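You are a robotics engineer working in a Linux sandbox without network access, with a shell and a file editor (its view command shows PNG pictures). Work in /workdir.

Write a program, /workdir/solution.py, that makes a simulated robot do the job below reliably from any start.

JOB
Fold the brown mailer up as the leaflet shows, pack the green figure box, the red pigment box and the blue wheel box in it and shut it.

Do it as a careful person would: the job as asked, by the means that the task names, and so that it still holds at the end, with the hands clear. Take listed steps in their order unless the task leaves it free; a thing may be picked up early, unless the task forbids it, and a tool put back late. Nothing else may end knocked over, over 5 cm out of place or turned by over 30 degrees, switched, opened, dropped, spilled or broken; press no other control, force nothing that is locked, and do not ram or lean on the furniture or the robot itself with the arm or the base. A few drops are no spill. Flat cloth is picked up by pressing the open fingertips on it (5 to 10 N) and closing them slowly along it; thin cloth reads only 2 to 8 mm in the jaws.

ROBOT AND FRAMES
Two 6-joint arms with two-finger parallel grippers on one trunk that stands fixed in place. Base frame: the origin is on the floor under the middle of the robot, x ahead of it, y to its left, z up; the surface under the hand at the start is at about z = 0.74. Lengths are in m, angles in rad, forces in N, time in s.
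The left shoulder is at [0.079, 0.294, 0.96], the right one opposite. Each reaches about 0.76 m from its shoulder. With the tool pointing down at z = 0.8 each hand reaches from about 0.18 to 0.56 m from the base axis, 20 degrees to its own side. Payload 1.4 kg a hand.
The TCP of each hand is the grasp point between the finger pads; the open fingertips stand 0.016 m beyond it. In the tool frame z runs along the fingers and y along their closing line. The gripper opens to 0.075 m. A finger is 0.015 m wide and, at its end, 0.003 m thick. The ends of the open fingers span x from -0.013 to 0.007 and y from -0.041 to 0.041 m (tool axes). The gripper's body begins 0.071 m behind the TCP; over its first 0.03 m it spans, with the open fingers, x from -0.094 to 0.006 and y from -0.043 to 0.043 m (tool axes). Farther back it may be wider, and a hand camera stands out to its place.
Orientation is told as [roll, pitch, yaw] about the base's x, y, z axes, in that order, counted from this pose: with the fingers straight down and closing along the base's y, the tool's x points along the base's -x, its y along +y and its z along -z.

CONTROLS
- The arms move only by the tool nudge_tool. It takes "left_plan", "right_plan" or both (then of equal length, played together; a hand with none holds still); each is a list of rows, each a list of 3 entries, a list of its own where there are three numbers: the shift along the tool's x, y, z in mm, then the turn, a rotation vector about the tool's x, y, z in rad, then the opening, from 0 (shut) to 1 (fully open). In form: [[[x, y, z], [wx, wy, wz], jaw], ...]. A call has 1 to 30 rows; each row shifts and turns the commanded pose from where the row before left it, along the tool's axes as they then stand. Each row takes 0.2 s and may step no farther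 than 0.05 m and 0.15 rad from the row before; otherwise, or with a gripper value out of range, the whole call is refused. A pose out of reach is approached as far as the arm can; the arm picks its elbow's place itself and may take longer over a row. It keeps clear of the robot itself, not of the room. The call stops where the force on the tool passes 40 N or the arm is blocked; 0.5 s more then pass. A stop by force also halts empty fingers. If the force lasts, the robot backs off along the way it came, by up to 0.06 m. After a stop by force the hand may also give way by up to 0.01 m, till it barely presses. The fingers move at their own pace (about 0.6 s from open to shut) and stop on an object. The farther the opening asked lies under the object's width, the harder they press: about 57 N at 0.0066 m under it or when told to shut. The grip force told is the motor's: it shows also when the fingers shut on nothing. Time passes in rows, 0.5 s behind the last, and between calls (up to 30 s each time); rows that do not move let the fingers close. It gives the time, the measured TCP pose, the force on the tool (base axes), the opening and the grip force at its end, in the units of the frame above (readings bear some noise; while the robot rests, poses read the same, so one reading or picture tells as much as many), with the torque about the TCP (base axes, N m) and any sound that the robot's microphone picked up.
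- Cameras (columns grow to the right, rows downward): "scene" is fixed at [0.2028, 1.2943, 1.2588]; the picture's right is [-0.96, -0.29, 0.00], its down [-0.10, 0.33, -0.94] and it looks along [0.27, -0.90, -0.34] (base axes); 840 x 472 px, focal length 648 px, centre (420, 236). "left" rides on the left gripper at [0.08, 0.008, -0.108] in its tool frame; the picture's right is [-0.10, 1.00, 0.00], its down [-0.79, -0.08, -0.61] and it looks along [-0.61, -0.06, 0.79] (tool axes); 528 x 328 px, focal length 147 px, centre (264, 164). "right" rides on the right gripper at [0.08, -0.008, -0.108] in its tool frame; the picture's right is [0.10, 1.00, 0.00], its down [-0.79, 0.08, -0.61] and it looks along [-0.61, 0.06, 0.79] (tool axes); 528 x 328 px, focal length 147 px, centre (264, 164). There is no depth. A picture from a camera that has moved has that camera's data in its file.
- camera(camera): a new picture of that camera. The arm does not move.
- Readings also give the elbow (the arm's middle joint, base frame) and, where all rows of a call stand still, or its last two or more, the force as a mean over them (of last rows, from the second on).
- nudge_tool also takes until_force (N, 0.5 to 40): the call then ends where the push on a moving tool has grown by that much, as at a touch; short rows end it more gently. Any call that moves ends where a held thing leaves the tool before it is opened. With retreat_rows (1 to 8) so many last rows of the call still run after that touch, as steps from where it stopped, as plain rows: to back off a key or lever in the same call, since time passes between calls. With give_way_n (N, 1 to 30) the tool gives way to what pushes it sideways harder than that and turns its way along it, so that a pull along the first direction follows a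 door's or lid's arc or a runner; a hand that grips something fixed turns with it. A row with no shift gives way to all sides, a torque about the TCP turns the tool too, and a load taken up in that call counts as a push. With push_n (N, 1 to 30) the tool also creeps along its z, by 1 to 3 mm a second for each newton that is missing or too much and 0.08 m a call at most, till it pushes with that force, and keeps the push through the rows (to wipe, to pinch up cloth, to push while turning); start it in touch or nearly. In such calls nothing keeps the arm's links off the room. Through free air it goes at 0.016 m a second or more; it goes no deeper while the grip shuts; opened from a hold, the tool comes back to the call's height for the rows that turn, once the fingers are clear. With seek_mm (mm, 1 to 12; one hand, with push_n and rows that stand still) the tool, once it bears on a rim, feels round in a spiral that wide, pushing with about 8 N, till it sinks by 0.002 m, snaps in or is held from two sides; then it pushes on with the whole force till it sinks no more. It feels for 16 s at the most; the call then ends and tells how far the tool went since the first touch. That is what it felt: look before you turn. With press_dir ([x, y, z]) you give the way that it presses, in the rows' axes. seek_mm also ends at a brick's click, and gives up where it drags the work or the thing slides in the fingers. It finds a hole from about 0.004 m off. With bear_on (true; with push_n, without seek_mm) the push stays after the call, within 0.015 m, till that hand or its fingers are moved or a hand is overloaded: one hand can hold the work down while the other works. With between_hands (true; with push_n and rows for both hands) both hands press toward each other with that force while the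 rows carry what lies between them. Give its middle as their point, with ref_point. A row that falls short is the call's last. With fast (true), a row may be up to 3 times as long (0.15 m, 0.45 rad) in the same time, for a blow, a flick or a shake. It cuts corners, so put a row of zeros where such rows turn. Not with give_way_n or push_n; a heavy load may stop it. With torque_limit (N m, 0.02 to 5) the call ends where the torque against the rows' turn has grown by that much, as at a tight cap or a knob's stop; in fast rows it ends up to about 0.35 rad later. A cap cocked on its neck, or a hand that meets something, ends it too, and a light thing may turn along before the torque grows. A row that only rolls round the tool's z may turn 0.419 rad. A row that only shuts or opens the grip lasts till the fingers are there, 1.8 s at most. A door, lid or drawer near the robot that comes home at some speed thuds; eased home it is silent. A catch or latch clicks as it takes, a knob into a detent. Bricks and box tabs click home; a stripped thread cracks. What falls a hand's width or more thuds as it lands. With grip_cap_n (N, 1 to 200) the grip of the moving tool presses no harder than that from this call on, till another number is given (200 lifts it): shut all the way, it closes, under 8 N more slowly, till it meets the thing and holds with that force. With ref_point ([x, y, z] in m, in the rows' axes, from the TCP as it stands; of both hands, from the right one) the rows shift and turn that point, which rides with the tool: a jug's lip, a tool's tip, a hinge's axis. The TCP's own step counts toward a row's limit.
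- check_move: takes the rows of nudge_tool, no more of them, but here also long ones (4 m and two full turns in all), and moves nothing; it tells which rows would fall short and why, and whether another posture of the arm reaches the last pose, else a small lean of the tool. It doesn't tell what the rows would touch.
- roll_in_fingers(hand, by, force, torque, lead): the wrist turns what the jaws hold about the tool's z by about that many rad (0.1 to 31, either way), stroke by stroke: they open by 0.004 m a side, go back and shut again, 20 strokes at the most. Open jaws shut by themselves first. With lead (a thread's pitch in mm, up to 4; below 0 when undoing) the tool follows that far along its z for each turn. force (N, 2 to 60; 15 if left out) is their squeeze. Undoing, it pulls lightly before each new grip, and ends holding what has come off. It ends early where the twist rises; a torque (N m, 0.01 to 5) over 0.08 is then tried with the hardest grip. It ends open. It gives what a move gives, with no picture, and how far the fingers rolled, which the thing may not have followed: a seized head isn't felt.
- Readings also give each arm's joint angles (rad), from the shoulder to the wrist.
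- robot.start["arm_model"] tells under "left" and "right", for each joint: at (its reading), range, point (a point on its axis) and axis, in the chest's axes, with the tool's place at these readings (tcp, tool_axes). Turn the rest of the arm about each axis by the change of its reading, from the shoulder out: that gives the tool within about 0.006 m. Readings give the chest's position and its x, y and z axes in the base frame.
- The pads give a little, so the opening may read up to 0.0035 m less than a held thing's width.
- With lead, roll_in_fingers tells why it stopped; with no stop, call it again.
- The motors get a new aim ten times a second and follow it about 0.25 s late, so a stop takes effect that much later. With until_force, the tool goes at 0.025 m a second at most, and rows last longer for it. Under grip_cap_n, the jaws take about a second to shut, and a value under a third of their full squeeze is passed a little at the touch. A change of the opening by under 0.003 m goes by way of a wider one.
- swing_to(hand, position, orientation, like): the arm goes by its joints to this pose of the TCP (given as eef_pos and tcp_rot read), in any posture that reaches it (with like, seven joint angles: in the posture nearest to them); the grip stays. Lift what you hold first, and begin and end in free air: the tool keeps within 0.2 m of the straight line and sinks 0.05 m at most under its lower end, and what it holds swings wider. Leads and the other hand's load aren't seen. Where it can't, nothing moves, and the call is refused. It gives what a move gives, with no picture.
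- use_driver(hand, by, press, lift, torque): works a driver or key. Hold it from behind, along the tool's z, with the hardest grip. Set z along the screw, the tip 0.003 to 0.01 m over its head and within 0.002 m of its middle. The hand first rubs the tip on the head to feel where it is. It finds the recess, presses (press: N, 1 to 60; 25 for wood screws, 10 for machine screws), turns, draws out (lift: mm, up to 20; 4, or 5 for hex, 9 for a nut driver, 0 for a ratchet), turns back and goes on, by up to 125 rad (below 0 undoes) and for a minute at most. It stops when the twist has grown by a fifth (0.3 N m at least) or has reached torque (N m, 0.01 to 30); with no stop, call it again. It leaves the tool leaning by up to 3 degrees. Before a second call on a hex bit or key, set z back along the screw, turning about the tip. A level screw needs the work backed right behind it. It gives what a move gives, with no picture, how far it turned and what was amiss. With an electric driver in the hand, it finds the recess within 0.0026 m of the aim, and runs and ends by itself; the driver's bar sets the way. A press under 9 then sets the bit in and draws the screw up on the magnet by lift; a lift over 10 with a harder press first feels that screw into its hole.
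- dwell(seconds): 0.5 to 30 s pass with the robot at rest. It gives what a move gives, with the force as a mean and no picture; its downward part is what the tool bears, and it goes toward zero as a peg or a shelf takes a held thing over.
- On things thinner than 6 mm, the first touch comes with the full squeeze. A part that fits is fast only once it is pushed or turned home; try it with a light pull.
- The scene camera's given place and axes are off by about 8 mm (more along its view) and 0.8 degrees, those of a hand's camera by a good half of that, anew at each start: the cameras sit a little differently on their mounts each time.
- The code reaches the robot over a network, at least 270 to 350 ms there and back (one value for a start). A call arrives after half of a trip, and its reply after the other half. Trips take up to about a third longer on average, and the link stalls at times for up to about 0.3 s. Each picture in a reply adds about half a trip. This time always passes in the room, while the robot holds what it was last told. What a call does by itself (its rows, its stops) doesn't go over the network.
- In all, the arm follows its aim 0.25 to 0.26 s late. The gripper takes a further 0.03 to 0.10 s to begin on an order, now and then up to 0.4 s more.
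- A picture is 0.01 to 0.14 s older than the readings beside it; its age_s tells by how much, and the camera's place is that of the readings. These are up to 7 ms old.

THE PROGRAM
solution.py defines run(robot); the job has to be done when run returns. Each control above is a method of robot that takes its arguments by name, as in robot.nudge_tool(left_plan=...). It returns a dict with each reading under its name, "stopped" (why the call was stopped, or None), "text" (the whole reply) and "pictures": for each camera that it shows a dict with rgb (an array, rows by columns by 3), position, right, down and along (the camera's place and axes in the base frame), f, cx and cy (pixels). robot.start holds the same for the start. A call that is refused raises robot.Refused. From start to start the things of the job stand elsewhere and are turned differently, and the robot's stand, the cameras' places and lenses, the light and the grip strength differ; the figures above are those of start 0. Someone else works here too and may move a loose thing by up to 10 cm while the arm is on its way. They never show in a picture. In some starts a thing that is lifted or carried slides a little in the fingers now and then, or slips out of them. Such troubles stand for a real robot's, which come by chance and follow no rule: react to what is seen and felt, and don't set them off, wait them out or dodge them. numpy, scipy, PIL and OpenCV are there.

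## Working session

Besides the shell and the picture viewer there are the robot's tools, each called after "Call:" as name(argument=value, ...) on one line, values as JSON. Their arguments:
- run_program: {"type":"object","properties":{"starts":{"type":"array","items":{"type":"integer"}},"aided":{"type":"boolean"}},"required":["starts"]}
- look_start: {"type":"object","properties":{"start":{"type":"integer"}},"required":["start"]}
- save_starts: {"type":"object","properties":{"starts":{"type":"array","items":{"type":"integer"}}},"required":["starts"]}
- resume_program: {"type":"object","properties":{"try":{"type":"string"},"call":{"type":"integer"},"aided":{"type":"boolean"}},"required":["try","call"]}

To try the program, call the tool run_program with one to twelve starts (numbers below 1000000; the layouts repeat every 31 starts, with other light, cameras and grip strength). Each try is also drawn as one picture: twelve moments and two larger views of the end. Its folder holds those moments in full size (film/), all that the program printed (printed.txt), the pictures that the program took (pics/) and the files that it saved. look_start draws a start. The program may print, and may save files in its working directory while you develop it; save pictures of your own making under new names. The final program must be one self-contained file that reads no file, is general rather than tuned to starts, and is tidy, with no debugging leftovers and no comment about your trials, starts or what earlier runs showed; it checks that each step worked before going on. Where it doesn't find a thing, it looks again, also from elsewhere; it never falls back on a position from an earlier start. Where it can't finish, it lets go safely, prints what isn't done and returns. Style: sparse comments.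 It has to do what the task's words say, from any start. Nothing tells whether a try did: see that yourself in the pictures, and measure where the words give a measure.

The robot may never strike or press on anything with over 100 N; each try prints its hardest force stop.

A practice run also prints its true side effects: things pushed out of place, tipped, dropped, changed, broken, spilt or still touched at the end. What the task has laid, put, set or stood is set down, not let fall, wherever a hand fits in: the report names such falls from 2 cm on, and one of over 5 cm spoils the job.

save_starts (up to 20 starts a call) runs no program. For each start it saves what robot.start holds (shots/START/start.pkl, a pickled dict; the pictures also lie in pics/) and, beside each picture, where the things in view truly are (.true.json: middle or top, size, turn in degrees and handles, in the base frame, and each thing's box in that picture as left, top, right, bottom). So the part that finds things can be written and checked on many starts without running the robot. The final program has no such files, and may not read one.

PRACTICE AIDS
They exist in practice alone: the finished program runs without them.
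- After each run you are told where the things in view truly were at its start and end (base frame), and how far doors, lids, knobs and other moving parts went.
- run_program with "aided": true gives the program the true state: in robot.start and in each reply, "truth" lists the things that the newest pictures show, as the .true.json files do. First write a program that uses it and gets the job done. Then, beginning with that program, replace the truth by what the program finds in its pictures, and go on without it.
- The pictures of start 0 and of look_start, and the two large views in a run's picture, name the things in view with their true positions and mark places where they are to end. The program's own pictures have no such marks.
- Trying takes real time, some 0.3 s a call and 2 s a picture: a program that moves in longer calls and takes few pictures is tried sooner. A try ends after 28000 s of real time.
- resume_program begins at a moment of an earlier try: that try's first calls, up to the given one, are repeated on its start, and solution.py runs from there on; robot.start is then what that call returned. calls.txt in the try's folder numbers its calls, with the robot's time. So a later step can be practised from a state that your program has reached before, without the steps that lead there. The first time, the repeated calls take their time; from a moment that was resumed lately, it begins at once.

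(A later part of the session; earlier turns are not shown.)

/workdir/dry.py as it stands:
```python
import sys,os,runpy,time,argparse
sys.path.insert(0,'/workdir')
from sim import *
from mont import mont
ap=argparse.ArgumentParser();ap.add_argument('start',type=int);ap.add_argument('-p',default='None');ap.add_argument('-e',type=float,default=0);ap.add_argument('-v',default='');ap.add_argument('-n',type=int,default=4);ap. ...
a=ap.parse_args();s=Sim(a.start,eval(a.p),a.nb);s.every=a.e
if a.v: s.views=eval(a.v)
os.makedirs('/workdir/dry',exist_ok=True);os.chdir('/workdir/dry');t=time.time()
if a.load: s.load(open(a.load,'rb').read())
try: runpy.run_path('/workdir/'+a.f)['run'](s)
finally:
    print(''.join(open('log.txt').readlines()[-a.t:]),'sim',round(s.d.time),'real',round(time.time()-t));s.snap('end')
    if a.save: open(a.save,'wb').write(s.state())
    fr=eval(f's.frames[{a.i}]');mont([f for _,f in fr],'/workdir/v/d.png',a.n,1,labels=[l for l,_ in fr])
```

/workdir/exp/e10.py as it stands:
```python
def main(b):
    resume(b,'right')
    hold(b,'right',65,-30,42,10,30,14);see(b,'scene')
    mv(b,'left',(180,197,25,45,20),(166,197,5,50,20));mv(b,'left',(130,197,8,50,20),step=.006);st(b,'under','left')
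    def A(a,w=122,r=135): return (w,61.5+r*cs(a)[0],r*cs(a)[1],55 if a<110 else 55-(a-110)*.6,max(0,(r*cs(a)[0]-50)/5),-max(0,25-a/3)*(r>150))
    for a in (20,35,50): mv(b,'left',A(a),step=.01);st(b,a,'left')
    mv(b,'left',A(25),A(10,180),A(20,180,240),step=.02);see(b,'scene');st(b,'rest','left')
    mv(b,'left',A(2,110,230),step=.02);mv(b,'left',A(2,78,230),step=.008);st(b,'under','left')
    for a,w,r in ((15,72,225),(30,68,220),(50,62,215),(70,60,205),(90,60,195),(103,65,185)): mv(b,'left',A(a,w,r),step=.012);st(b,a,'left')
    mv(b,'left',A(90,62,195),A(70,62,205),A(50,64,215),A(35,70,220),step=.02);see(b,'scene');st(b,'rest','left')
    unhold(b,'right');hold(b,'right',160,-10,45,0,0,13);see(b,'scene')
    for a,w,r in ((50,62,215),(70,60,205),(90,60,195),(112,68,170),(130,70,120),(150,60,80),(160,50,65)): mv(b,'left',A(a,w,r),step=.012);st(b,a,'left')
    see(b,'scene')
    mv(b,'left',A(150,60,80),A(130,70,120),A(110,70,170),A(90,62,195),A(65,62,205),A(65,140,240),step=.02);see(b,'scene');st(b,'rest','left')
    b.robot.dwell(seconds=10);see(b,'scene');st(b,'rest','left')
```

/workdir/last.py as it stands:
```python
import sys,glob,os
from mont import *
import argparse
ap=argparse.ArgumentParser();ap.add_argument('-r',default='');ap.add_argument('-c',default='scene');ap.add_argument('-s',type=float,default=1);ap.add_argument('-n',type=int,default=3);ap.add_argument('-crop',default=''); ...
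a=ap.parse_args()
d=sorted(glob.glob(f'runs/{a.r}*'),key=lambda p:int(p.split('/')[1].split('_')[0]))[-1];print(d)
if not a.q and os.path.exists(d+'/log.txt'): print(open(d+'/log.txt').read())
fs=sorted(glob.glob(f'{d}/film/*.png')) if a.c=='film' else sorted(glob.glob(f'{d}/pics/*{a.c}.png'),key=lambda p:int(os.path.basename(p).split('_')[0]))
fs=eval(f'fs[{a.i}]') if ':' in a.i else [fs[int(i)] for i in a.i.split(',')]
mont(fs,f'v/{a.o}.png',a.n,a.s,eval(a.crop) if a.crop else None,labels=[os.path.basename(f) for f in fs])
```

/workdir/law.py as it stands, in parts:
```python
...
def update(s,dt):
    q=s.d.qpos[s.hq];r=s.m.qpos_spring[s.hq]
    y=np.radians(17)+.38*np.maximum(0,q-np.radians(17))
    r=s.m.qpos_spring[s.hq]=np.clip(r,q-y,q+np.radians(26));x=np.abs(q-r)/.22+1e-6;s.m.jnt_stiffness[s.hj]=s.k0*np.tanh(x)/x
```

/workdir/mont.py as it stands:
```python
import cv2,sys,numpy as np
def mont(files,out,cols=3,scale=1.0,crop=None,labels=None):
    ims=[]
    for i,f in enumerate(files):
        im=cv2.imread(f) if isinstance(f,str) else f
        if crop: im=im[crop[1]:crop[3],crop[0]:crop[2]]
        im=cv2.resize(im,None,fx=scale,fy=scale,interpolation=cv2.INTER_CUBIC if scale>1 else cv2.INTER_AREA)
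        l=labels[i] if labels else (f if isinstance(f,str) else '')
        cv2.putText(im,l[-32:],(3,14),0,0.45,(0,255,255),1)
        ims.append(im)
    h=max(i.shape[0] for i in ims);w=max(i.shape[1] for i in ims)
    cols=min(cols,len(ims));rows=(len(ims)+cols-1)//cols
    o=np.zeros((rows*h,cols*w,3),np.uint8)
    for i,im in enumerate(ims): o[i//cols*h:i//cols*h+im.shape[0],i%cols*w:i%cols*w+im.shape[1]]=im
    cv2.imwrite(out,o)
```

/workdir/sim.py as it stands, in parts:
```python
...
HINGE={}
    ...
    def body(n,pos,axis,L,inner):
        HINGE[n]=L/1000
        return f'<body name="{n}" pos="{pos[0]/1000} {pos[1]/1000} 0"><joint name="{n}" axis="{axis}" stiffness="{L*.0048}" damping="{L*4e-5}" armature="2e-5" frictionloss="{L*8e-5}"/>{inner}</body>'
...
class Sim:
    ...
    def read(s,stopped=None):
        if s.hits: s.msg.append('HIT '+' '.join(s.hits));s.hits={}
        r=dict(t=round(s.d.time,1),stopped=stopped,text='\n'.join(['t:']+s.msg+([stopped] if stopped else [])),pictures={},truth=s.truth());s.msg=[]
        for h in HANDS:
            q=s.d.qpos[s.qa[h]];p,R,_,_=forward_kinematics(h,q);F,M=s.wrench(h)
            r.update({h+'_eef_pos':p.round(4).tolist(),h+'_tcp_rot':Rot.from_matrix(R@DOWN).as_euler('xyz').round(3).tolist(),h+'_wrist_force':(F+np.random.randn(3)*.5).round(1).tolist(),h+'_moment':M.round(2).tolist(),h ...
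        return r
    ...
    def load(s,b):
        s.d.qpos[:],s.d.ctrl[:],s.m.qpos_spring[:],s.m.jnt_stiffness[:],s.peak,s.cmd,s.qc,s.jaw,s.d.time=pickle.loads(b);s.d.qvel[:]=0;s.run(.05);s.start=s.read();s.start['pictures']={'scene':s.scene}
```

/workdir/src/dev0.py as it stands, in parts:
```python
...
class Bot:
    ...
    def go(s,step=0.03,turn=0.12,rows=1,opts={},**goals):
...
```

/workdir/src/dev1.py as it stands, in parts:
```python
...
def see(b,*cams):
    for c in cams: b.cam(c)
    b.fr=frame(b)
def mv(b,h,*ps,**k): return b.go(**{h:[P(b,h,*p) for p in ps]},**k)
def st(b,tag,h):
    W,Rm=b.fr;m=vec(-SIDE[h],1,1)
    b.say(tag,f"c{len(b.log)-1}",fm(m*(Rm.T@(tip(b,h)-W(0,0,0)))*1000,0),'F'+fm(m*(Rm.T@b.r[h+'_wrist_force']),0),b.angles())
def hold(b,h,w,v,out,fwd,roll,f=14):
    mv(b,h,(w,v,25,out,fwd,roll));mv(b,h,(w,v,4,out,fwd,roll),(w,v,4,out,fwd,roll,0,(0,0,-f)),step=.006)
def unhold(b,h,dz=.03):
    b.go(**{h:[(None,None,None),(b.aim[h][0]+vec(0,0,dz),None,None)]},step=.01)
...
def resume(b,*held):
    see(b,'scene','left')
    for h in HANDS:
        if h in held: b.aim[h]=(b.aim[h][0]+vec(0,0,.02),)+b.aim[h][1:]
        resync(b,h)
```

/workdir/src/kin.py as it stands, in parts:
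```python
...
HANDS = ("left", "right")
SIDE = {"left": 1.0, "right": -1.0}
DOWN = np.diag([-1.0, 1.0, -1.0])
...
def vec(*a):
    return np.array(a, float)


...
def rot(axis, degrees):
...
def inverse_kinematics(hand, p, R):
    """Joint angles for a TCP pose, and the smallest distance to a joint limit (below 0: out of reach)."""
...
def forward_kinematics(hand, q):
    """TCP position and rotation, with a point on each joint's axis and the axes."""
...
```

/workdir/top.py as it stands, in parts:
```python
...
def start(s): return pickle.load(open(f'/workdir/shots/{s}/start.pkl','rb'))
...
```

```bash
cd /workdir && sed -i "s/(103,65,185)/(96,62,195)/; s/(112,68,170),(130,70,120),(150,60,80),(160,50,65)/(105,65,190),(105,70,130),(120,70,115),(135,70,100),(150,60,80),(160,50,65)/; s/A(130,70,120),A(110,70,170)/A(130,70,110),A(105,70,130)/" exp/e10.py; ./mk e10
```

```text
(no output)
```

Call:
resume_program(try="024_start26", call=34, aided=true)

```text
start 26: the program ran to its end; ended at 151 s after 42 calls; force stops 0; side effects: mailer right side is still touched; picture: runs/025_start26/film.png
truly, at the start (base frame, m): brown mailer middle [0.42, 0.134, 0.741], turned -91.0 degrees; green figure box middle [0.544, -0.091, 0.748], turned -75.0 degrees; brown mailer inside top [0.424, 0.134, 0.743], turned -91.0 degrees; red pigment box middle [0.266, -0.082, 0.748], turned -80.0 degrees; blue wheel box middle [0.561, -0.29, 0.748], turned -114.0 degrees; brown mailer right inner wall middle [0.417, -0.085, 0.741], turned to 0.0 degrees (shut 90.0, open 0.0); brown mailer front wall middle [0.322, 0.135, 0.741], turned to 0.0 degrees (shut 90.0, open 0.0); brown mailer right wall top middle [0.418, -0.046, 0.741], turned to 0.0 degrees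 (shut 90.0, open 0.0); brown mailer right outer wall middle [0.418, -0.006, 0.741], turned to 0.0 degrees (shut 90.0, open 0.0); brown mailer right front ear middle [0.322, 0.007, 0.741], turned to -0.0 degrees (shut 90.0, open 0.0); brown mailer left front ear middle [0.325, 0.263, 0.741], turned to -0.0 degrees (shut 90.0, open 0.0); brown mailer left outer wall middle [0.422, 0.274, 0.741], turned to 0.0 degrees (shut 90.0, open 0.0); brown mailer right back ear middle [0.515, 0.005, 0.741], turned to 0.0 degrees (shut 90.0, open 0.0); brown mailer back wall middle [0.518, 0.133, 0.741], turned to -0.0 degrees (shut 90.0, open 0.0); brown mailer left wall top middle [0.422, 0.314, 0.741], turned to 0.0 degrees (shut 90.0, open 0.0); brown mailer left back ear middle [0.518, 0.26, 0.741], turned to 0.0 degrees (shut 90.0, open 0.0)
truly, at the end (base frame, m): brown mailer middle [0.375, 0.078, 0.741], turned -91.0 degrees; brown mailer inside top [0.379, 0.078, 0.743], turned -91.0 degrees; red pigment box middle [0.357, -0.323, 0.748], turned -78.0 degrees; blue wheel box middle [0.561, -0.29, 0.748], turned -114.0 degrees; brown mailer right wall top middle [0.371, -0.101, 0.741], turned to 0.6 degrees (shut 90.0, open 0.0); brown mailer right outer wall middle [0.372, -0.062, 0.741], turned to -0.0 degrees (shut 90.0, open 0.0); brown mailer right inner wall middle [0.371, -0.141, 0.742], turned to 0.0 degrees (shut 90.0, open 0.0); brown mailer right front ear middle [0.276, -0.047, 0.742], turned to 0.2 degrees (shut 90.0, open 0.0); brown mailer right back ear middle [0.469, -0.051, 0.742], turned to 0.1 degrees (shut 90.0, open 0.0); brown mailer front wall middle [0.278, 0.081, 0.742], turned to 0.1 degrees (shut 90.0, open 0.0); brown mailer back wall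 middle [0.473, 0.076, 0.742], turned to 0.1 degrees (shut 90.0, open 0.0); brown mailer right lid wing middle [0.567, -0.045, 0.742], turned to 0.2 degrees (shut 90.0, open 0.0); brown mailer left lid wing middle [0.572, 0.192, 0.751], turned to 19.3 degrees (shut 90.0, open 0.0); brown mailer left back ear middle [0.475, 0.204, 0.742], turned to 0.0 degrees (shut 90.0, open 0.0); brown mailer lid middle [0.57, 0.074, 0.742], turned to -0.1 degrees (shut 90.0, open 0.0); brown mailer left outer wall middle [0.378, 0.218, 0.742], turned to 0.0 degrees (shut 90.0, open 0.0)
truly, parts that move: brown mailer right inner wall turns from 90 (shut) to 0 (open) degrees: 0 at the start, 0 to 0 on the way, 0 at the end; brown mailer front wall turns from 90 (shut) to 0 (open) degrees: 0 at the start, 0 to 0.2 on the way, 0.1 at the end; brown mailer right wall top turns from 90 (shut) to 0 (open) degrees: 0 at the start, 0 to 0.6 on the way, 0.6 at the end; brown mailer right outer wall turns from 90 (shut) to 0 (open) degrees: 0 at the start, -0.1 to 0.1 on the way, -0 at the end; brown mailer right front ear turns from 90 (shut) to 0 (open) degrees: -0 at the start, -0 to 0.3 on the way, 0.2 at the end; brown mailer left front ear turns from 90 (shut) to 0 (open) degrees: -0 at the start, -0 to -0 on the way, 0 at the end; brown mailer left outer wall turns from 90 (shut) to 0 (open) degrees: 0 at the start, 0 to 0 on the way, 0 at the end; brown mailer right back ear turns from 90 (shut) to 0 (open) degrees: 0 at the start, 0 to 0.1 on the way, 0.1 at the end
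```

```bash
cd /workdir && python3 last.py -c film -i 0: -n 4 -s 0.5 | cut -c1-140
```

```text
runs/025_start26
under c9 140,199,3 F3,2,0 M376,78,-92,t0 llw:16
20 c10 131,191,38 F0,2,-2 M376,78,-92,t0 bw:7 llw:34 l:2
35 c11 128,176,76 F0,1,-1 M375,78,-91,t0 llw:19
50 c12 124,150,104 F1,2,-0 M375,78,-91,t0 llw:19
rest c14 178,285,77 F-1,2,0 M375,78,-91,t0 llw:19
under c16 79,290,5 F1,2,-1 M375,78,-91,t0 llw:19
15 c17 72,276,51 F1,2,-1 M375,78,-91,t0 llw:19
30 c18 67,250,104 F-1,-1,0 M375,78,-91,t0 llw:19
50 c19 62,199,165 F0,2,0 M375,78,-91,t0 llw:19
70 c20 59,133,194 F0,3,-0 M375,78,-91,t0 llw:19
90 c21 59,61,194 F-0,2,-1 M375,78,-91,t0 
96 c22 61,40,193 F0,2,0 M375,78,-91,t0 
rest c24 74,241,124 F-0,-2,1 M375,78,-91,t0 llw:19
50 c29 59,200,164 F0,0,-0 M375,78,-91,t0 llw:19
70 c30 59,131,192 F-1,1,-2 M375,78,-91,t0 llw:19
90 c31 58,60,194 F1,2,0 M375,78,-91,t0 
105 c32 65,13,182 F-0,2,-0 M375,78,-91,t0 
105 c33 70,25,125 F-1,-1,1 M375,78,-91,t0 
120 c34 69,3,98 F1,1,-0 M375,78,-91,t0 
135 c35 68,-10,69 F1,0,0 M375,78,-91,t0 
150 c36 59,-9,37 F1,1,-0 M375,78,-91,t0 
160 c37 49,3,22 F1,-1,1 M375,78,-91,t0 
rest c40 140,162,219 F0,1,1 M375,78,-91,t0 llw:19
rest c41 140,162,219 F0,1,1 M375,78,-91,t0 llw:19
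```

```bash
cd /workdir && cat > chk.py <<'E'
import sys;sys.path.insert(0,'src')
from kin import *
import itertools
TIP=vec(0,0,.016);D=rot('z',90)@DOWN
def wing(th,lam,be,psi,e=30,d=68):
    H=vec(0,61.5,1.5)+rot('x',th)@vec(0,72.8,0);L=rot('x',th+lam);Wg=L@rot('y',be)
    return H+L@vec(-92.5,d,0)+Wg@vec(-e,0,0),Wg@rot('z',-psi)@rot('y',-90)@D
def O(h,out,fwd,roll): s=SIDE[h];return rot('y',-s*out)@rot('x',fwd)@rot('z',90-s*roll)@DOWN
def mg(h,c,Rm,t,R):
    q,m=inverse_kinematics(h,c+Rm@t/1000-Rm@R@TIP,Rm@R);return m
res=[]
for x,y,yaw,psi,b1 in itertools.product((.34,.37,.4,.43,.46),(-.1,-.05,0,.05),(-90,-75,-60,-45,-30),(-15,0,15,30),(20,35)):
    c=vec(x,y,.74);Rm=rot('z',yaw)
    a=min(mg('left',c,Rm,*wing(th,lam,be,psi)) for th,lam,be in ((0,0,35),(30,0,33),(60,0,(33+b1)/2),(90,0,b1),(120,-25,b1),(155,-45,b1)))
    l=min(mg('left',c,Rm,vec(-158,200,z),O('left',o,15,0)) for z,o in((0,0),(40,-35)))
    r=max(mg('right',c,Rm,vec(50,185,0),O('right',o,f,0)) for o,f in((25,25),(35,15),(25,35),(40,0)))
    r2=max(mg('right',c,Rm,vec(40,-30,0),O('right',o,f,r)) for o,f in((25,25),(35,15)) for r in (0,30))
    res.append((round(min(a,l,r,r2),2),x,y,yaw,psi,b1,*np.round([a,l,r,r2],2)))
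for yaw in (-90,-75,-60,-45,-30):
    for r in sorted([r for r in res if r[3]==yaw])[::-1][:3]: print(*r)
E
python3 chk.py
```

```text
-1.0 0.34 -0.05 -90 15 20 -1.0 -0.56 1.22 0.51
-1.03 0.4 0 -90 0 20 -1.03 -0.92 1.08 0.84
-1.03 0.37 -0.05 -90 0 20 -1.03 -0.96 1.21 0.63
-0.54 0.34 -0.1 -75 15 20 -0.54 -0.53 1.18 0.68
-0.6 0.34 -0.1 -75 30 35 -0.6 -0.53 1.18 0.68
-0.6 0.34 -0.1 -75 30 20 -0.6 -0.53 1.18 0.68
0.11 0.34 -0.05 -60 30 35 0.28 0.11 1.08 0.9
0.11 0.34 -0.05 -60 30 20 0.14 0.11 1.08 0.9
0.08 0.37 0 -60 30 35 0.08 0.16 0.68 0.93
0.27 0.34 0 -45 30 35 0.27 0.31 0.59 0.98
0.2 0.37 0 -45 30 35 0.3 0.23 0.2 1.03
0.19 0.34 -0.05 -45 30 35 0.28 0.19 0.91 0.9
0.23 0.34 -0.05 -30 30 20 0.23 0.26 0.55 0.94
0.18 0.34 -0.05 -30 30 35 0.18 0.26 0.55 0.94
0.17 0.34 0 -30 30 35 0.18 0.35 0.17 0.96
```

```bash
cd /workdir && sed -i "s/    l=min(mg('left',c,Rm,vec(-158,200,z),O('left',o,15,0)) for z,o in((0,0),(40,-35)))/    l=max(min(mg('left',c,Rm,vec(-158,200,z),O('left',o,f,0)) for z,o in((0,0),(40,-35))) for f in(10,20,30))/; s/(-.1,-.05,0,.05)/(-.1,-.05,0,.05,.1)/" chk.py && cat >> chk.py <<'E'
for yaw,y,psi in((-90,.05,0),(-70,.03,20)):
  c=vec(.36,y,.74);Rm=rot('z',yaw)
  for th,lam,be in ((0,0,35),(30,0,33),(60,0,28),(90,0,20),(120,-25,20),(155,-45,20)):
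    t,R=wing(th,lam,be,psi);print(th,inverse_kinematics('left',c+Rm@t/1000-Rm@R@TIP,Rm@R)[0].round(2),(c+Rm@t/1000).round(2))
E
python3 chk.py
```

```text
-0.66 0.34 0.1 -90 0 20 -0.66 0.85 1.1 0.94
-0.81 0.4 -0.1 -90 0 20 -0.74 -0.81 1.16 0.73
-0.87 0.37 -0.1 -90 0 20 -0.87 -0.44 1.24 0.59
-0.44 0.37 -0.1 -75 15 20 -0.44 -0.12 1.14 0.82
-0.48 0.4 -0.1 -75 15 35 -0.48 -0.48 1.05 0.92
-0.48 0.4 -0.1 -75 15 20 -0.33 -0.48 1.05 0.92
0.28 0.37 -0.05 -60 30 35 0.28 0.33 0.95 0.9
0.28 0.34 -0.05 -60 30 35 0.28 0.4 1.08 0.9
0.18 0.34 -0.1 -60 30 35 0.46 0.18 1.07 0.88
0.28 0.34 -0.05 -45 30 35 0.28 0.3 0.91 0.9
0.27 0.34 0 -45 30 35 0.27 0.46 0.59 0.98
0.27 0.34 -0.05 -45 30 20 0.27 0.3 0.91 0.9
0.23 0.34 -0.05 -30 30 20 0.23 0.26 0.55 0.94
0.18 0.34 -0.05 -30 30 35 0.18 0.26 0.55 0.94
0.17 0.34 0 -30 30 35 0.18 0.38 0.17 0.96
0 [-0.03  1.61  0.24  1.33  0.61 -0.05] [0.56 0.17 0.76]
30 [-0.04  0.85  1.53  0.31  0.55 -0.07] [0.54 0.17 0.83]
60 [-0.08  0.51  2.19 -0.52  0.42 -0.1 ] [0.48 0.17 0.87]
90 [-0.14  0.62  2.58 -1.63  0.2  -0.  ] [0.41 0.17 0.88]
120 [-0.17  0.78  2.73 -2.11  0.18  0.08] [0.37 0.17 0.87]
155 [-0.22  1.38  2.58 -3.2   0.16  0.48] [0.32 0.17 0.83]
0 [-0.13  1.51  0.52  1.4   0.6  -0.12] [0.51 0.21 0.76]
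30 [-0.09  0.72  1.66  0.51  0.69 -0.08] [0.48 0.2  0.83]
60 [-0.03  0.21  2.32 -0.12  0.77 -0.14] [0.43 0.18 0.87]
90 [ 0.09 -0.11  2.85 -0.7   0.85 -0.33] [0.37 0.16 0.88]
120 [ 0.23 -0.17  3.06 -0.94  0.99 -0.3 ] [0.33 0.15 0.87]
155 [ 0.58  1.43  3.24 -2.89  1.38 -0.38] [0.28 0.13 0.83]
```

```bash
cd /workdir && cat >> src/dev1.py <<'E'
D0=rot('z',90)@DOWN
def G(b,t,R,jaw,F=(0,0,0),finger=0):
    W,Rm=b.fr
    return W(*(t-R[:,1]*finger*37.5*jaw)),Rm@R,jaw,Rm@vec(*F)
def wing(th,lam,be,psi,e=25,d=68):
    H=vec(0,61.5,1.5)+rot('x',th)@vec(0,72.8,0);L=rot('x',th+lam);Wg=L@rot('y',be)
    return H+L@vec(-92.5,d,0)+Wg@vec(-e,0,0),Wg@rot('z',-psi)@rot('y',-90)@D0
E
cat > exp/e11.py <<'E'
def main(b):
    resume(b,'right');psi=-5
    hold(b,'right',40,-30,30,20,30,14);see(b,'scene')
    t,R=wing(0,0,35,psi,d=62)
    b.go(left=[G(b,vec(-180,196,25),R,.4,finger=-1),G(b,vec(-162,196,4),R,.4,finger=-1)])
    b.go(left=[G(b,vec(-125,196,6),R,.4,(2,0,0),-1),G(b,t,R,.4,(2,0,0),-1)],step=.006);st(b,'under','left')
    b.go(left=[G(b,t,R,0),G(b,t,R,0)],rows=4);st(b,f"pinch {b.r['left_finger_gap']}",'left')
    for th,lam,be in ((15,0,35),(30,0,33),(50,0,30),(70,0,25),(80,-15,25),(90,-30,25),(90,-45,25),(90,-45,0),(90,-45,-20),(80,-10,10)):
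        b.go(left=G(b,*wing(th,lam,be,psi,d=62),0,rot('x',th)@vec(0,0,3)),step=.008);st(b,(th,lam,be),'left')
    b.go(left=(None,None,1),rows=5);see(b,'scene');st(b,'open','left')
    b.go(left=(b.aim['left'][0]-b.aim['left'][1][:,2]*.07,None,1));see(b,'scene');st(b,'rest','left')
E
./mk e11 && python3 dry.py 26 -load s1 -save s2 | cut -c1-160
```

```text
under c9 121,202,14 F1,0,0 M347,44,-89,t0 llw:15
pinch 0.0019 c10 115,201,17 F2,1,1 M348,45,-89,t0 llw:35
(15, 0, 35) c11 115,192,53 F2,1,-2 M348,45,-89,t0 bw:15 llw:35
(30, 0, 33) c12 115,175,84 F0,2,-3 M348,44,-90,t0 bw:29 llw:33 l:2
(50, 0, 30) c13 117,141,116 F0,2,-1 M348,45,-89,t0 bw:48 llw:30 l:3
(70, 0, 25) c14 118,100,135 F0,2,-2 M348,45,-89,t0 bw:68 llw:25 l:3
(80, -15, 25) c15 122,98,134 F2,4,-1 M346,46,-88,t0 bw:69 llw:25 l:-2
(90, -30, 25) c16 126,95,133 F2,4,-1 M344,48,-86,t0 bw:70 llw:26 l:-6
(90, -45, 25) c17 129,117,123 F8,4,-3 M344,48,-86,t0 bw:61 llw:27 l:-10
IK left [-0.12  0.79  2.09 -0.87  0.04  0.34] [0.44933683 0.16256983 0.86000835]
 sim 95 real 14
```

```bash
cd /workdir && sed -i "s/(90,-45,0),(90,-45,-20),(80,-10,10)/(80,-10,25)/" exp/e11.py && ./mk e11
```

```text
(no output)
```

Call:
resume_program(try="024_start26", call=34, aided=true)

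```text
start 26: the program ran to its end; ended at 77 s after 7 calls; force stops 0; side effects: mailer is still touched; picture: runs/026_start26/film.png
truly, at the start (base frame, m): brown mailer middle [0.42, 0.134, 0.741], turned -91.0 degrees; green figure box middle [0.544, -0.091, 0.748], turned -75.0 degrees; brown mailer inside top [0.424, 0.134, 0.743], turned -91.0 degrees; red pigment box middle [0.266, -0.082, 0.748], turned -80.0 degrees; blue wheel box middle [0.561, -0.29, 0.748], turned -114.0 degrees; brown mailer right inner wall middle [0.417, -0.085, 0.741], turned to 0.0 degrees (shut 90.0, open 0.0); brown mailer front wall middle [0.322, 0.135, 0.741], turned to 0.0 degrees (shut 90.0, open 0.0); brown mailer right wall top middle [0.418, -0.046, 0.741], turned to 0.0 degrees (shut 90.0, open 0.0); brown mailer right outer wall middle [0.418, -0.006, 0.741], turned to 0.0 degrees (shut 90.0, open 0.0); brown mailer right front ear middle [0.322, 0.007, 0.741], turned to -0.0 degrees (shut 90.0, open 0.0); brown mailer left front ear middle [0.325, 0.263, 0.741], turned to -0.0 degrees (shut 90.0, open 0.0); brown mailer left outer wall middle [0.422, 0.274, 0.741], turned to 0.0 degrees (shut 90.0, open 0.0); brown mailer right back ear middle [0.515, 0.005, 0.741], turned to 0.0 degrees (shut 90.0, open 0.0); brown mailer back wall middle [0.518, 0.133, 0.741], turned to -0.0 degrees (shut 90.0, open 0.0); brown mailer left wall top middle [0.422, 0.314, 0.741], turned to 0.0 degrees (shut 90.0, open 0.0); brown mailer left back ear middle [0.518, 0.26, 0.741], turned to 0.0 degrees (shut 90.0, open 0.0)
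truly, at the end (base frame, m): brown mailer middle [0.375, 0.078, 0.741], turned -91.0 degrees; green figure box middle [0.457, -0.297, 0.748], turned -73.0 degrees; brown mailer inside top [0.379, 0.078, 0.743], turned -91.0 degrees; red pigment box middle [0.357, -0.323, 0.748], turned -78.0 degrees; blue wheel box middle [0.561, -0.29, 0.748], turned -114.0 degrees; brown mailer left lid wing middle [0.571, 0.195, 0.747], turned to 10.5 degrees (shut 90.0, open 0.0); brown mailer front wall middle [0.277, 0.079, 0.742], turned to 0.1 degrees (shut 90.0, open 0.0); brown mailer right outer wall middle [0.373, -0.062, 0.742], turned to 0.1 degrees (shut 90.0, open 0.0); brown mailer right front ear middle [0.276, -0.048, 0.742], turned to 0.3 degrees (shut 90.0, open 0.0); brown mailer left back ear middle [0.473, 0.205, 0.742], turned to 0.0 degrees (shut 90.0, open 0.0); brown mailer right wall top middle [0.372, -0.102, 0.742], turned to 0.6 degrees (shut 90.0, open 0.0); brown mailer back wall middle [0.473, 0.077, 0.742], turned to 0.0 degrees (shut 90.0, open 0.0); brown mailer right back ear middle [0.47, -0.051, 0.742], turned to 0.1 degrees (shut 90.0, open 0.0); brown mailer right inner wall middle [0.372, -0.141, 0.742], turned to 0.0 degrees (shut 90.0, open 0.0); brown mailer lid middle [0.569, 0.076, 0.742], turned to -0.0 degrees (shut 90.0, open 0.0); brown mailer tuck flap middle [0.662, 0.075, 0.742], turned to 0.1 degrees (shut 90.0, open 0.0)
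truly, parts that move: brown mailer right inner wall turns from 90 (shut) to 0 (open) degrees: 0 at the start, 0 to 0 on the way, 0 at the end; brown mailer front wall turns from 90 (shut) to 0 (open) degrees: 0 at the start, 0 to 0.1 on the way, 0.1 at the end; brown mailer right wall top turns from 90 (shut) to 0 (open) degrees: 0 at the start, 0 to 0.6 on the way, 0.6 at the end; brown mailer right outer wall turns from 90 (shut) to 0 (open) degrees: 0 at the start, 0 to 0.1 on the way, 0.1 at the end; brown mailer right front ear turns from 90 (shut) to 0 (open) degrees: -0 at the start, -0 to 0.3 on the way, 0.3 at the end; brown mailer left front ear turns from 90 (shut) to 0 (open) degrees: -0 at the start, -0 to -0 on the way, -0 at the end; brown mailer left outer wall turns from 90 (shut) to 0 (open) degrees: 0 at the start, 0 to 0 on the way, -0 at the end; brown mailer right back ear turns from 90 (shut) to 0 (open) degrees: 0 at the start, 0 to 0.1 on the way, 0.1 at the end
```

```bash
cd /workdir && python3 last.py -c film -i 4: -n 4 -s 0.5 | cut -c1-140
```

```text
runs/026_start26
IK left [-0.16  1.56  0.24  1.33  0.82 -0.15] [0.57453627 0.26030836 0.75516466]
```

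```bash
cd /workdir && head -3 runs/025*/calls.txt; tail -1 runs/025*/calls.txt; python3 - <<'E'
s=open('dry.py').read()
s=s.replace("a=ap.parse_args();","ap.add_argument('-real');a=ap.parse_args();")
s=s.replace("try: runpy","""if a.real:
    import glob
    run,call=a.real.split(':');L=pickle.load(open(glob.glob(f'/workdir/runs/{run}_*/log.pkl')[0],'rb'))[:int(call)+1];T={}
    for tag,r,_,_ in L:
        T.update({t['name']:t for t in r.get('truth') or []})
        if tag!='cam': last=r
    for n,t in T.items():
        k=n.replace('brown mailer ','')
        if k in HINGE: i=s.m.joint(k).qposadr[0];s.d.qpos[i]=s.m.qpos_spring[i]=np.radians(t['now'])
        elif k in ['brown mailer']+[b[0] for b in s.boxes]: i=s.m.jnt_qposadr[s.m.body(n).jntadr[0]];y=np.radians(t['yaw'])/2;s.d.qpos[i:i+7]=[*t['centre'][:2],t['centre'][2]+.0005,np.cos(y),0,0,np.sin(y)]
    for i,h in enumerate(HANDS):
        q=np.delete(last[h+'_joint angles'],2);s.d.qpos[s.qa[h]]=q;s.qc[h]=q;s.cmd[h]=forward_kinematics(h,q)[:2];g=last[h+'_finger_gap'];s.jaw[h]=g/.075;s.d.ctrl[7*i+6]=g/2
        for k in(1,-1): s.d.qpos[s.m.joint(f'{h}f{k}').qposadr[0]]=g/2
    s.run(.2);s.start=s.read();s.start['pictures']={'scene':s.scene}
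try: runpy""")
open('dry.py','w').write(s)
E
sed -i 's/psi=-5/psi=-14/' exp/e11.py; ./mk e11 && python3 dry.py 26 -real 024:34 | cut -c1-160
```

```text
1 3.7 s nudge_tool
2 5.5 s nudge_tool
3 7.2 s nudge_tool
76 151.0 s cameraTraceback (most recent call last):
  File "/workdir/dry.py", line 26, in <module>
    print(''.join(open('log.txt').readlines()[-a.t:]),'sim',round(s.d.time),'real',round(time.time()-t));s.snap('end')
                                                                                         ~~~~~~~~~~~^~
TypeError: unsupported operand type(s) for -: 'float' and 'dict'
```

```bash
cd /workdir && sed -i 's/;t=time.time()/;t00=time.time()/; s/time.time()-t)/time.time()-t00)/' dry.py; python3 dry.py 26 -real 024:34 | cut -c1-160
```

```text
under c9 124,203,15 F2,-0,-1 M375,78,-91,t0 llw:14
pinch 0.0019 c10 116,202,18 F3,0,-0 M376,78,-91,t0 llw:35
(15, 0, 35) c11 116,193,55 F-0,1,-2 M376,78,-91,t0 bw:15 llw:35
(30, 0, 33) c12 116,175,85 F1,3,-2 M376,78,-91,t0 bw:29 llw:33 l:2
(50, 0, 30) c13 118,141,117 F4,2,-2 M376,79,-91,t0 bw:48 llw:30 l:3
IK left [-0.17  0.82  2.26 -1.57  0.34  0.46] [0.48829506 0.19086193 0.86545532]
 sim 23 real 8
```

```bash
cd /workdir && sed -i "s/(50,0,30),(70,0,25),(80,-15,25),(90,-30,25),(90,-45,25),(80,-10,25)/(50,0,30),(60,-15,30),(65,-30,30),(70,-45,30),(70,-60,30),(45,-25,30)/; s/rot('x',th)@vec(0,0,3)/rot('x',th)@vec(0,0,3+3*(lam<0))/" exp/e11.py && ./mk e11;  python3 dry.py 26 -real 024:34 -t 8| cut -c1-160
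```

```text
(50, 0, 30) c13 118,141,117 F3,2,-2 M376,79,-91,t0 bw:48 llw:30 l:3
(60, -15, 30) c14 122,135,119 F10,5,-2 M374,80,-90,t0 bw:54 llw:30 l:-6
(65, -30, 30) c15 124,143,112 F2,3,-3 M374,81,-89,t0 bw:51 llw:31 l:-12
(70, -45, 30) c16 128,149,105 F5,4,-3 M372,82,-88,t1 bw:49 llw:32 l:-19
(70, -60, 30) c17 133,158,87 F8,4,-4 M370,83,-87,t0 bw:44 llw:33 l:-27
(45, -25, 30) c18 122,172,89 F-0,-0,-3 M376,80,-90,t1 bw:36 fw:2 llw:30 l:-13
open c20 110,165,88 F0,1,-0 M377,80,-91,t0 bw:25 llw:15
rest c22 172,138,111 F-1,-0,-0 M377,80,-91,t0 bw:21 llw:12 l:-2
 sim 33 real 11
```

Call:
resume_program(try="024_start26", call=34, aided=true)

```text
start 26: the program ran to its end; ended at 102 s after 22 calls; force stops 2, the hardest at 40 N; side effects: none; picture: runs/027_start26/film.png
truly, at the start (base frame, m): brown mailer middle [0.42, 0.134, 0.741], turned -91.0 degrees; green figure box middle [0.544, -0.091, 0.748], turned -75.0 degrees; brown mailer inside top [0.424, 0.134, 0.743], turned -91.0 degrees; red pigment box middle [0.266, -0.082, 0.748], turned -80.0 degrees; blue wheel box middle [0.561, -0.29, 0.748], turned -114.0 degrees; brown mailer right inner wall middle [0.417, -0.085, 0.741], turned to 0.0 degrees (shut 90.0, open 0.0); brown mailer front wall middle [0.322, 0.135, 0.741], turned to 0.0 degrees (shut 90.0, open 0.0); brown mailer right wall top middle [0.418, -0.046, 0.741], turned to 0.0 degrees (shut 90.0, open 0.0); brown mailer right outer wall middle [0.418, -0.006, 0.741], turned to 0.0 degrees (shut 90.0, open 0.0); brown mailer right front ear middle [0.322, 0.007, 0.741], turned to -0.0 degrees (shut 90.0, open 0.0); brown mailer left front ear middle [0.325, 0.263, 0.741], turned to -0.0 degrees (shut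 90.0, open 0.0); brown mailer left outer wall middle [0.422, 0.274, 0.741], turned to 0.0 degrees (shut 90.0, open 0.0); brown mailer right back ear middle [0.515, 0.005, 0.741], turned to 0.0 degrees (shut 90.0, open 0.0); brown mailer back wall middle [0.518, 0.133, 0.741], turned to -0.0 degrees (shut 90.0, open 0.0); brown mailer left wall top middle [0.422, 0.314, 0.741], turned to 0.0 degrees (shut 90.0, open 0.0); brown mailer left back ear middle [0.518, 0.26, 0.741], turned to 0.0 degrees (shut 90.0, open 0.0)
truly, at the end (base frame, m): brown mailer middle [0.357, 0.058, 0.742], turned -96.0 degrees; green figure box middle [0.457, -0.297, 0.748], turned -73.0 degrees; brown mailer inside top [0.361, 0.057, 0.743], turned -96.0 degrees; red pigment box middle [0.357, -0.323, 0.748], turned -78.0 degrees; blue wheel box middle [0.561, -0.29, 0.748], turned -114.0 degrees; brown mailer front wall middle [0.26, 0.067, 0.742], turned to 1.0 degrees (shut 90.0, open 0.0); brown mailer right outer wall middle [0.343, -0.082, 0.742], turned to 0.0 degrees (shut 90.0, open 0.0); brown mailer back wall middle [0.455, 0.048, 0.742], turned to -0.2 degrees (shut 90.0, open 0.0); brown mailer right front ear middle [0.248, -0.06, 0.742], turned to 0.8 degrees (shut 90.0, open 0.0); brown mailer right back ear middle [0.441, -0.079, 0.742], turned to 0.1 degrees (shut 90.0, open 0.0); brown mailer right wall top middle [0.34, -0.121, 0.742], turned to 0.4 degrees (shut 90.0, open 0.0); brown mailer left back ear middle [0.465, 0.175, 0.742], turned to 0.0 degrees (shut 90.0, open 0.0); brown mailer left lid wing middle [0.562, 0.157, 0.746], turned to 9.4 degrees (shut 90.0, open 0.0); brown mailer left outer wall middle [0.37, 0.197, 0.742], turned to 0.0 degrees (shut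 90.0, open 0.0); brown mailer left inner wall middle [0.378, 0.276, 0.742], turned to -0.0 degrees (shut 90.0, open 0.0); brown mailer left front ear middle [0.273, 0.194, 0.742], turned to 0.1 degrees (shut 90.0, open 0.0)
truly, parts that move: brown mailer right inner wall turns from 90 (shut) to 0 (open) degrees: 0 at the start, 0 to 0 on the way, -0 at the end; brown mailer front wall turns from 90 (shut) to 0 (open) degrees: 0 at the start, 0 to 1.9 on the way, 1 at the end; brown mailer right wall top turns from 90 (shut) to 0 (open) degrees: 0 at the start, 0 to 0.6 on the way, 0.4 at the end; brown mailer right outer wall turns from 90 (shut) to 0 (open) degrees: 0 at the start, 0 to 0.7 on the way, 0 at the end; brown mailer right front ear turns from 90 (shut) to 0 (open) degrees: -0 at the start, -0 to 0.8 on the way, 0.8 at the end; brown mailer left front ear turns from 90 (shut) to 0 (open) degrees: -0 at the start, -0 to 0.1 on the way, 0.1 at the end; brown mailer left outer wall turns from 90 (shut) to 0 (open) degrees: 0 at the start, 0 to 0 on the way, 0 at the end; brown mailer right back ear turns from 90 (shut) to 0 (open) degrees: 0 at the start, 0 to 0.1 on the way, 0.1 at the end
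```

```bash
cd /workdir && python3 last.py -c film -i 4: -n 4 -s 0.5 | cut -c1-140
```

```text
runs/027_start26
TXT stopped in row 12 (left hand): the force on the tool passed its limit at 40 N (the readings are from after the stop); the commanded pose
TXT stopped in row 8 (left hand): the force on the tool passed its limit at 40 N (the readings are from after the stop); the commanded pose 
under c9 151,208,13 F0,-1,0 M375,78,-91,t0 llw:10
pinch 0.0 c10 112,193,9 F0,0,-0 M358,57,-96,t0 llw:13
(15, 0, 35) c11 111,186,51 F1,3,-2 M357,57,-96,t2 bw:7 fw:2 llw:26 l:2
(30, 0, 33) c12 109,168,87 F-1,2,-0 M357,58,-96,t0 fw:1 llw:9
(50, 0, 30) c13 110,130,115 F0,1,0 M357,58,-96,t0 fw:1 llw:9
(60, -15, 30) c14 107,118,122 F-1,1,-1 M357,58,-96,t0 fw:1 llw:9
(65, -30, 30) c15 104,120,120 F-0,-0,-1 M357,58,-96,t0 fw:1 llw:9
(70, -45, 30) c16 104,118,111 F-0,-1,0 M357,58,-96,t0 fw:1 llw:9
(70, -60, 30) c17 105,128,98 F0,1,-0 M357,58,-96,t0 fw:1 llw:9
(45, -25, 30) c18 104,155,100 F0,-0,1 M357,58,-96,t0 fw:1 llw:9
open c20 145,166,84 F-1,-1,0 M357,58,-96,t0 fw:1 llw:9
rest c22 207,141,112 F0,1,-1 M357,58,-96,t0 fw:1 llw:9
```

```bash
cd /workdir && cat > exp/e11.py <<'E'
def main(b):
    resume(b,'right');psi=-12
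    hold(b,'right',50,185,28,30,0,14)
    mv(b,'left',(175,197,20,30,20),(165,197,5,30,20));mv(b,'left',(135,197,8,30,20,0,0,(-2,0,0)),(118,197,25,25,20,0,0,(-3,0,0)),(106,197,36,25,20,0,0,(-3,0,0)),step=.006);st(b,'wing','left')
    mv(b,'left',(125,197,25,30,20),(175,197,25,35,20));unhold(b,'right')
    hold(b,'right',40,-30,30,20,30,14);see(b,'scene');st(b,'wing','left')
    t,R=wing(0,0,42,psi,d=62)
    b.go(left=[G(b,t-R[:,2]*55,R,.5),G(b,t-R[:,2]*25,R,.4),G(b,t,R,.25)],step=.008);st(b,'under','left')
    b.go(left=[G(b,t,R,0),G(b,t,R,0)],rows=4);st(b,f"pinch {b.r['left_finger_gap']}",'left')
    for th,lam,be in ((15,0,35),(30,0,33),(50,0,30),(60,-15,30),(65,-30,30),(70,-45,30),(70,-60,30),(45,-25,30)):
        b.go(left=G(b,*wing(th,lam,be,psi,d=62),0,rot('x',th)@vec(0,0,3+3*(lam<0))),step=.008);st(b,(th,lam,be),'left')
    b.go(left=(None,None,1),rows=5);see(b,'scene');st(b,'open','left')
    b.go(left=(b.aim['left'][0]-b.aim['left'][1][:,2]*.07,None,1));see(b,'scene');st(b,'rest','left')
E
./mk e11;  python3 dry.py 26 -real 024:34 | cut -c1-160 | head -12
```

```text
wing c8 103,197,42 F2,-1,0 M375,79,-91,t0 llw:80
wing c13 179,197,25 F-0,1,-1 M376,78,-91,t0 llw:40
under c14 111,194,18 F0,-0,-0 M376,79,-91,t0 llw:40
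pinch 0.0019 c15 111,195,18 F1,-2,1 M376,79,-91,t0 llw:42
(15, 0, 35) c16 112,187,50 F-1,-1,-2 M376,78,-92,t0 bw:15 llw:35
(30, 0, 33) c17 112,171,81 F-3,1,-4 M377,78,-91,t0 bw:30 llw:33
(50, 0, 30) c18 115,138,111 F-1,2,-2 M377,79,-91,t0 bw:50 llw:30
(60, -15, 30) c19 119,133,114 F-0,3,-4 M375,80,-90,t1 bw:53 llw:30 l:-7
(65, -30, 30) c20 121,141,110 F9,4,-4 M375,81,-89,t2 bw:49 fw:2 llw:31 l:-13
(70, -45, 30) c21 125,146,101 F8,6,-3 M373,82,-88,t2 bw:46 fw:2 llw:32 l:-18
(70, -60, 30) c22 129,155,84 F5,5,-3 M371,83,-88,t1 bw:41 fw:1 llw:33 l:-27
(45, -25, 30) c23 119,169,84 F-3,0,-3 M376,80,-90,t2 bw:34 fw:2 llw:31 l:-13
```

Call:
resume_program(try="024_start26", call=34, aided=true)

```text
start 26: the program ran to its end; ended at 114 s after 27 calls; force stops 0; side effects: mailer is still touched; picture: runs/028_start26/film.png
truly, at the start (base frame, m): brown mailer middle [0.42, 0.134, 0.741], turned -91.0 degrees; green figure box middle [0.544, -0.091, 0.748], turned -75.0 degrees; brown mailer inside top [0.424, 0.134, 0.743], turned -91.0 degrees; red pigment box middle [0.266, -0.082, 0.748], turned -80.0 degrees; blue wheel box middle [0.561, -0.29, 0.748], turned -114.0 degrees; brown mailer right inner wall middle [0.417, -0.085, 0.741], turned to 0.0 degrees (shut 90.0, open 0.0); brown mailer front wall middle [0.322, 0.135, 0.741], turned to 0.0 degrees (shut 90.0, open 0.0); brown mailer right wall top middle [0.418, -0.046, 0.741], turned to 0.0 degrees (shut 90.0, open 0.0); brown mailer right outer wall middle [0.418, -0.006, 0.741], turned to 0.0 degrees (shut 90.0, open 0.0); brown mailer right front ear middle [0.322, 0.007, 0.741], turned to -0.0 degrees (shut 90.0, open 0.0); brown mailer left front ear middle [0.325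, 0.263, 0.741], turned to -0.0 degrees (shut 90.0, open 0.0); brown mailer left outer wall middle [0.422, 0.274, 0.741], turned to 0.0 degrees (shut 90.0, open 0.0); brown mailer right back ear middle [0.515, 0.005, 0.741], turned to 0.0 degrees (shut 90.0, open 0.0); brown mailer back wall middle [0.518, 0.133, 0.741], turned to -0.0 degrees (shut 90.0, open 0.0); brown mailer left wall top middle [0.422, 0.314, 0.741], turned to 0.0 degrees (shut 90.0, open 0.0); brown mailer left back ear middle [0.518, 0.26, 0.741], turned to 0.0 degrees (shut 90.0, open 0.0)
truly, at the end (base frame, m): brown mailer middle [0.372, 0.082, 0.741], turned -89.0 degrees; green figure box middle [0.457, -0.297, 0.748], turned -73.0 degrees; brown mailer inside top [0.376, 0.082, 0.743], turned -89.0 degrees; red pigment box middle [0.357, -0.323, 0.748], turned -78.0 degrees; blue wheel box middle [0.561, -0.29, 0.748], turned -114.0 degrees; brown mailer front wall middle [0.274, 0.08, 0.742], turned to 0.3 degrees (shut 90.0, open 0.0); brown mailer right outer wall middle [0.374, -0.058, 0.742], turned to 0.3 degrees (shut 90.0, open 0.0); brown mailer right front ear middle [0.277, -0.047, 0.742], turned to 1.0 degrees (shut 90.0, open 0.0); brown mailer left lid wing middle [0.555, 0.199, 0.796], turned to 35.6 degrees (shut 90.0, open 0.0); brown mailer right wall top middle [0.374, -0.098, 0.742], turned to 0.6 degrees (shut 90.0, open 0.0); brown mailer left back ear middle [0.464, 0.211, 0.754], turned to 0.0 degrees (shut 90.0, open 0.0); brown mailer back wall middle [0.467, 0.083, 0.754], turned to 20.2 degrees (shut 90.0, open 0.0); brown mailer right back ear middle [0.468, -0.045, 0.754], turned to 0.1 degrees (shut 90.0, open 0.0); brown mailer right inner wall middle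 [0.375, -0.137, 0.742], turned to 0.0 degrees (shut 90.0, open 0.0); brown mailer left wall top middle [0.369, 0.262, 0.742], turned to -0.0 degrees (shut 90.0, open 0.0); brown mailer left inner wall middle [0.368, 0.301, 0.742], turned to -0.0 degrees (shut 90.0, open 0.0)
truly, parts that move: brown mailer right inner wall turns from 90 (shut) to 0 (open) degrees: 0 at the start, 0 to 0 on the way, 0 at the end; brown mailer front wall turns from 90 (shut) to 0 (open) degrees: 0 at the start, 0 to 0.3 on the way, 0.3 at the end; brown mailer right wall top turns from 90 (shut) to 0 (open) degrees: 0 at the start, 0 to 0.6 on the way, 0.6 at the end; brown mailer right outer wall turns from 90 (shut) to 0 (open) degrees: 0 at the start, 0 to 1.3 on the way, 0.3 at the end; brown mailer right front ear turns from 90 (shut) to 0 (open) degrees: -0 at the start, -0 to 1 on the way, 1 at the end; brown mailer left front ear turns from 90 (shut) to 0 (open) degrees: -0 at the start, -0 to -0 on the way, 0 at the end; brown mailer left outer wall turns from 90 (shut) to 0 (open) degrees: 0 at the start, 0 to 0 on the way, 0 at the end; brown mailer right back ear turns from 90 (shut) to 0 (open) degrees: 0 at the start, 0 to 0.1 on the way, 0.1 at the end
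```

```bash
cd /workdir && python3 last.py -c film -i 4: -n 4 -s 0.5 | cut -c1-140
```

```text
runs/028_start26
wing c8 134,195,39 F8,-1,5 M375,79,-91,t0 llw:45
wing c13 177,198,27 F-0,-1,-0 M375,79,-91,t0 llw:36
under c14 111,197,19 F-1,-1,1 M375,79,-91,t0 llw:36
pinch 0.0019 c15 111,197,19 F1,-1,2 M375,79,-91,t0 llw:41
(15, 0, 35) c16 115,191,49 F1,3,-4 M375,79,-91,t0 bw:13 llw:35 l:3
(30, 0, 33) c17 117,175,77 F-0,3,-4 M374,80,-91,t0 bw:26 llw:34 l:4
(50, 0, 30) c18 118,141,109 F1,1,-2 M374,80,-91,t0 bw:48 llw:31 l:2
(60, -15, 30) c19 119,137,113 F0,2,-5 M373,81,-90,t0 bw:52 llw:31 l:-6
(65, -30, 30) c20 120,141,108 F2,2,-4 M371,82,-89,t1 bw:51 llw:31 l:-12 rfe:1 row:1
(70, -45, 30) c21 123,147,99 F2,2,-3 M370,83,-88,t1 bw:46 llw:31 l:-16 rfe:1 row:1
(70, -60, 30) c22 126,156,82 F1,1,-4 M369,83,-88,t0 bw:42 llw:33 l:-25 rfe:1 row:1
(45, -25, 30) c23 122,165,80 F5,-1,-2 M371,82,-89,t0 bw:35 llw:31 l:-10 rfe:1
open c25 101,169,85 F-1,-1,-0 M372,82,-89,t0 bw:20 llw:36 l:-7 rfe:1
rest c27 167,150,113 F0,-0,-1 M372,82,-89,t0 bw:20 llw:36 rfe:1
```

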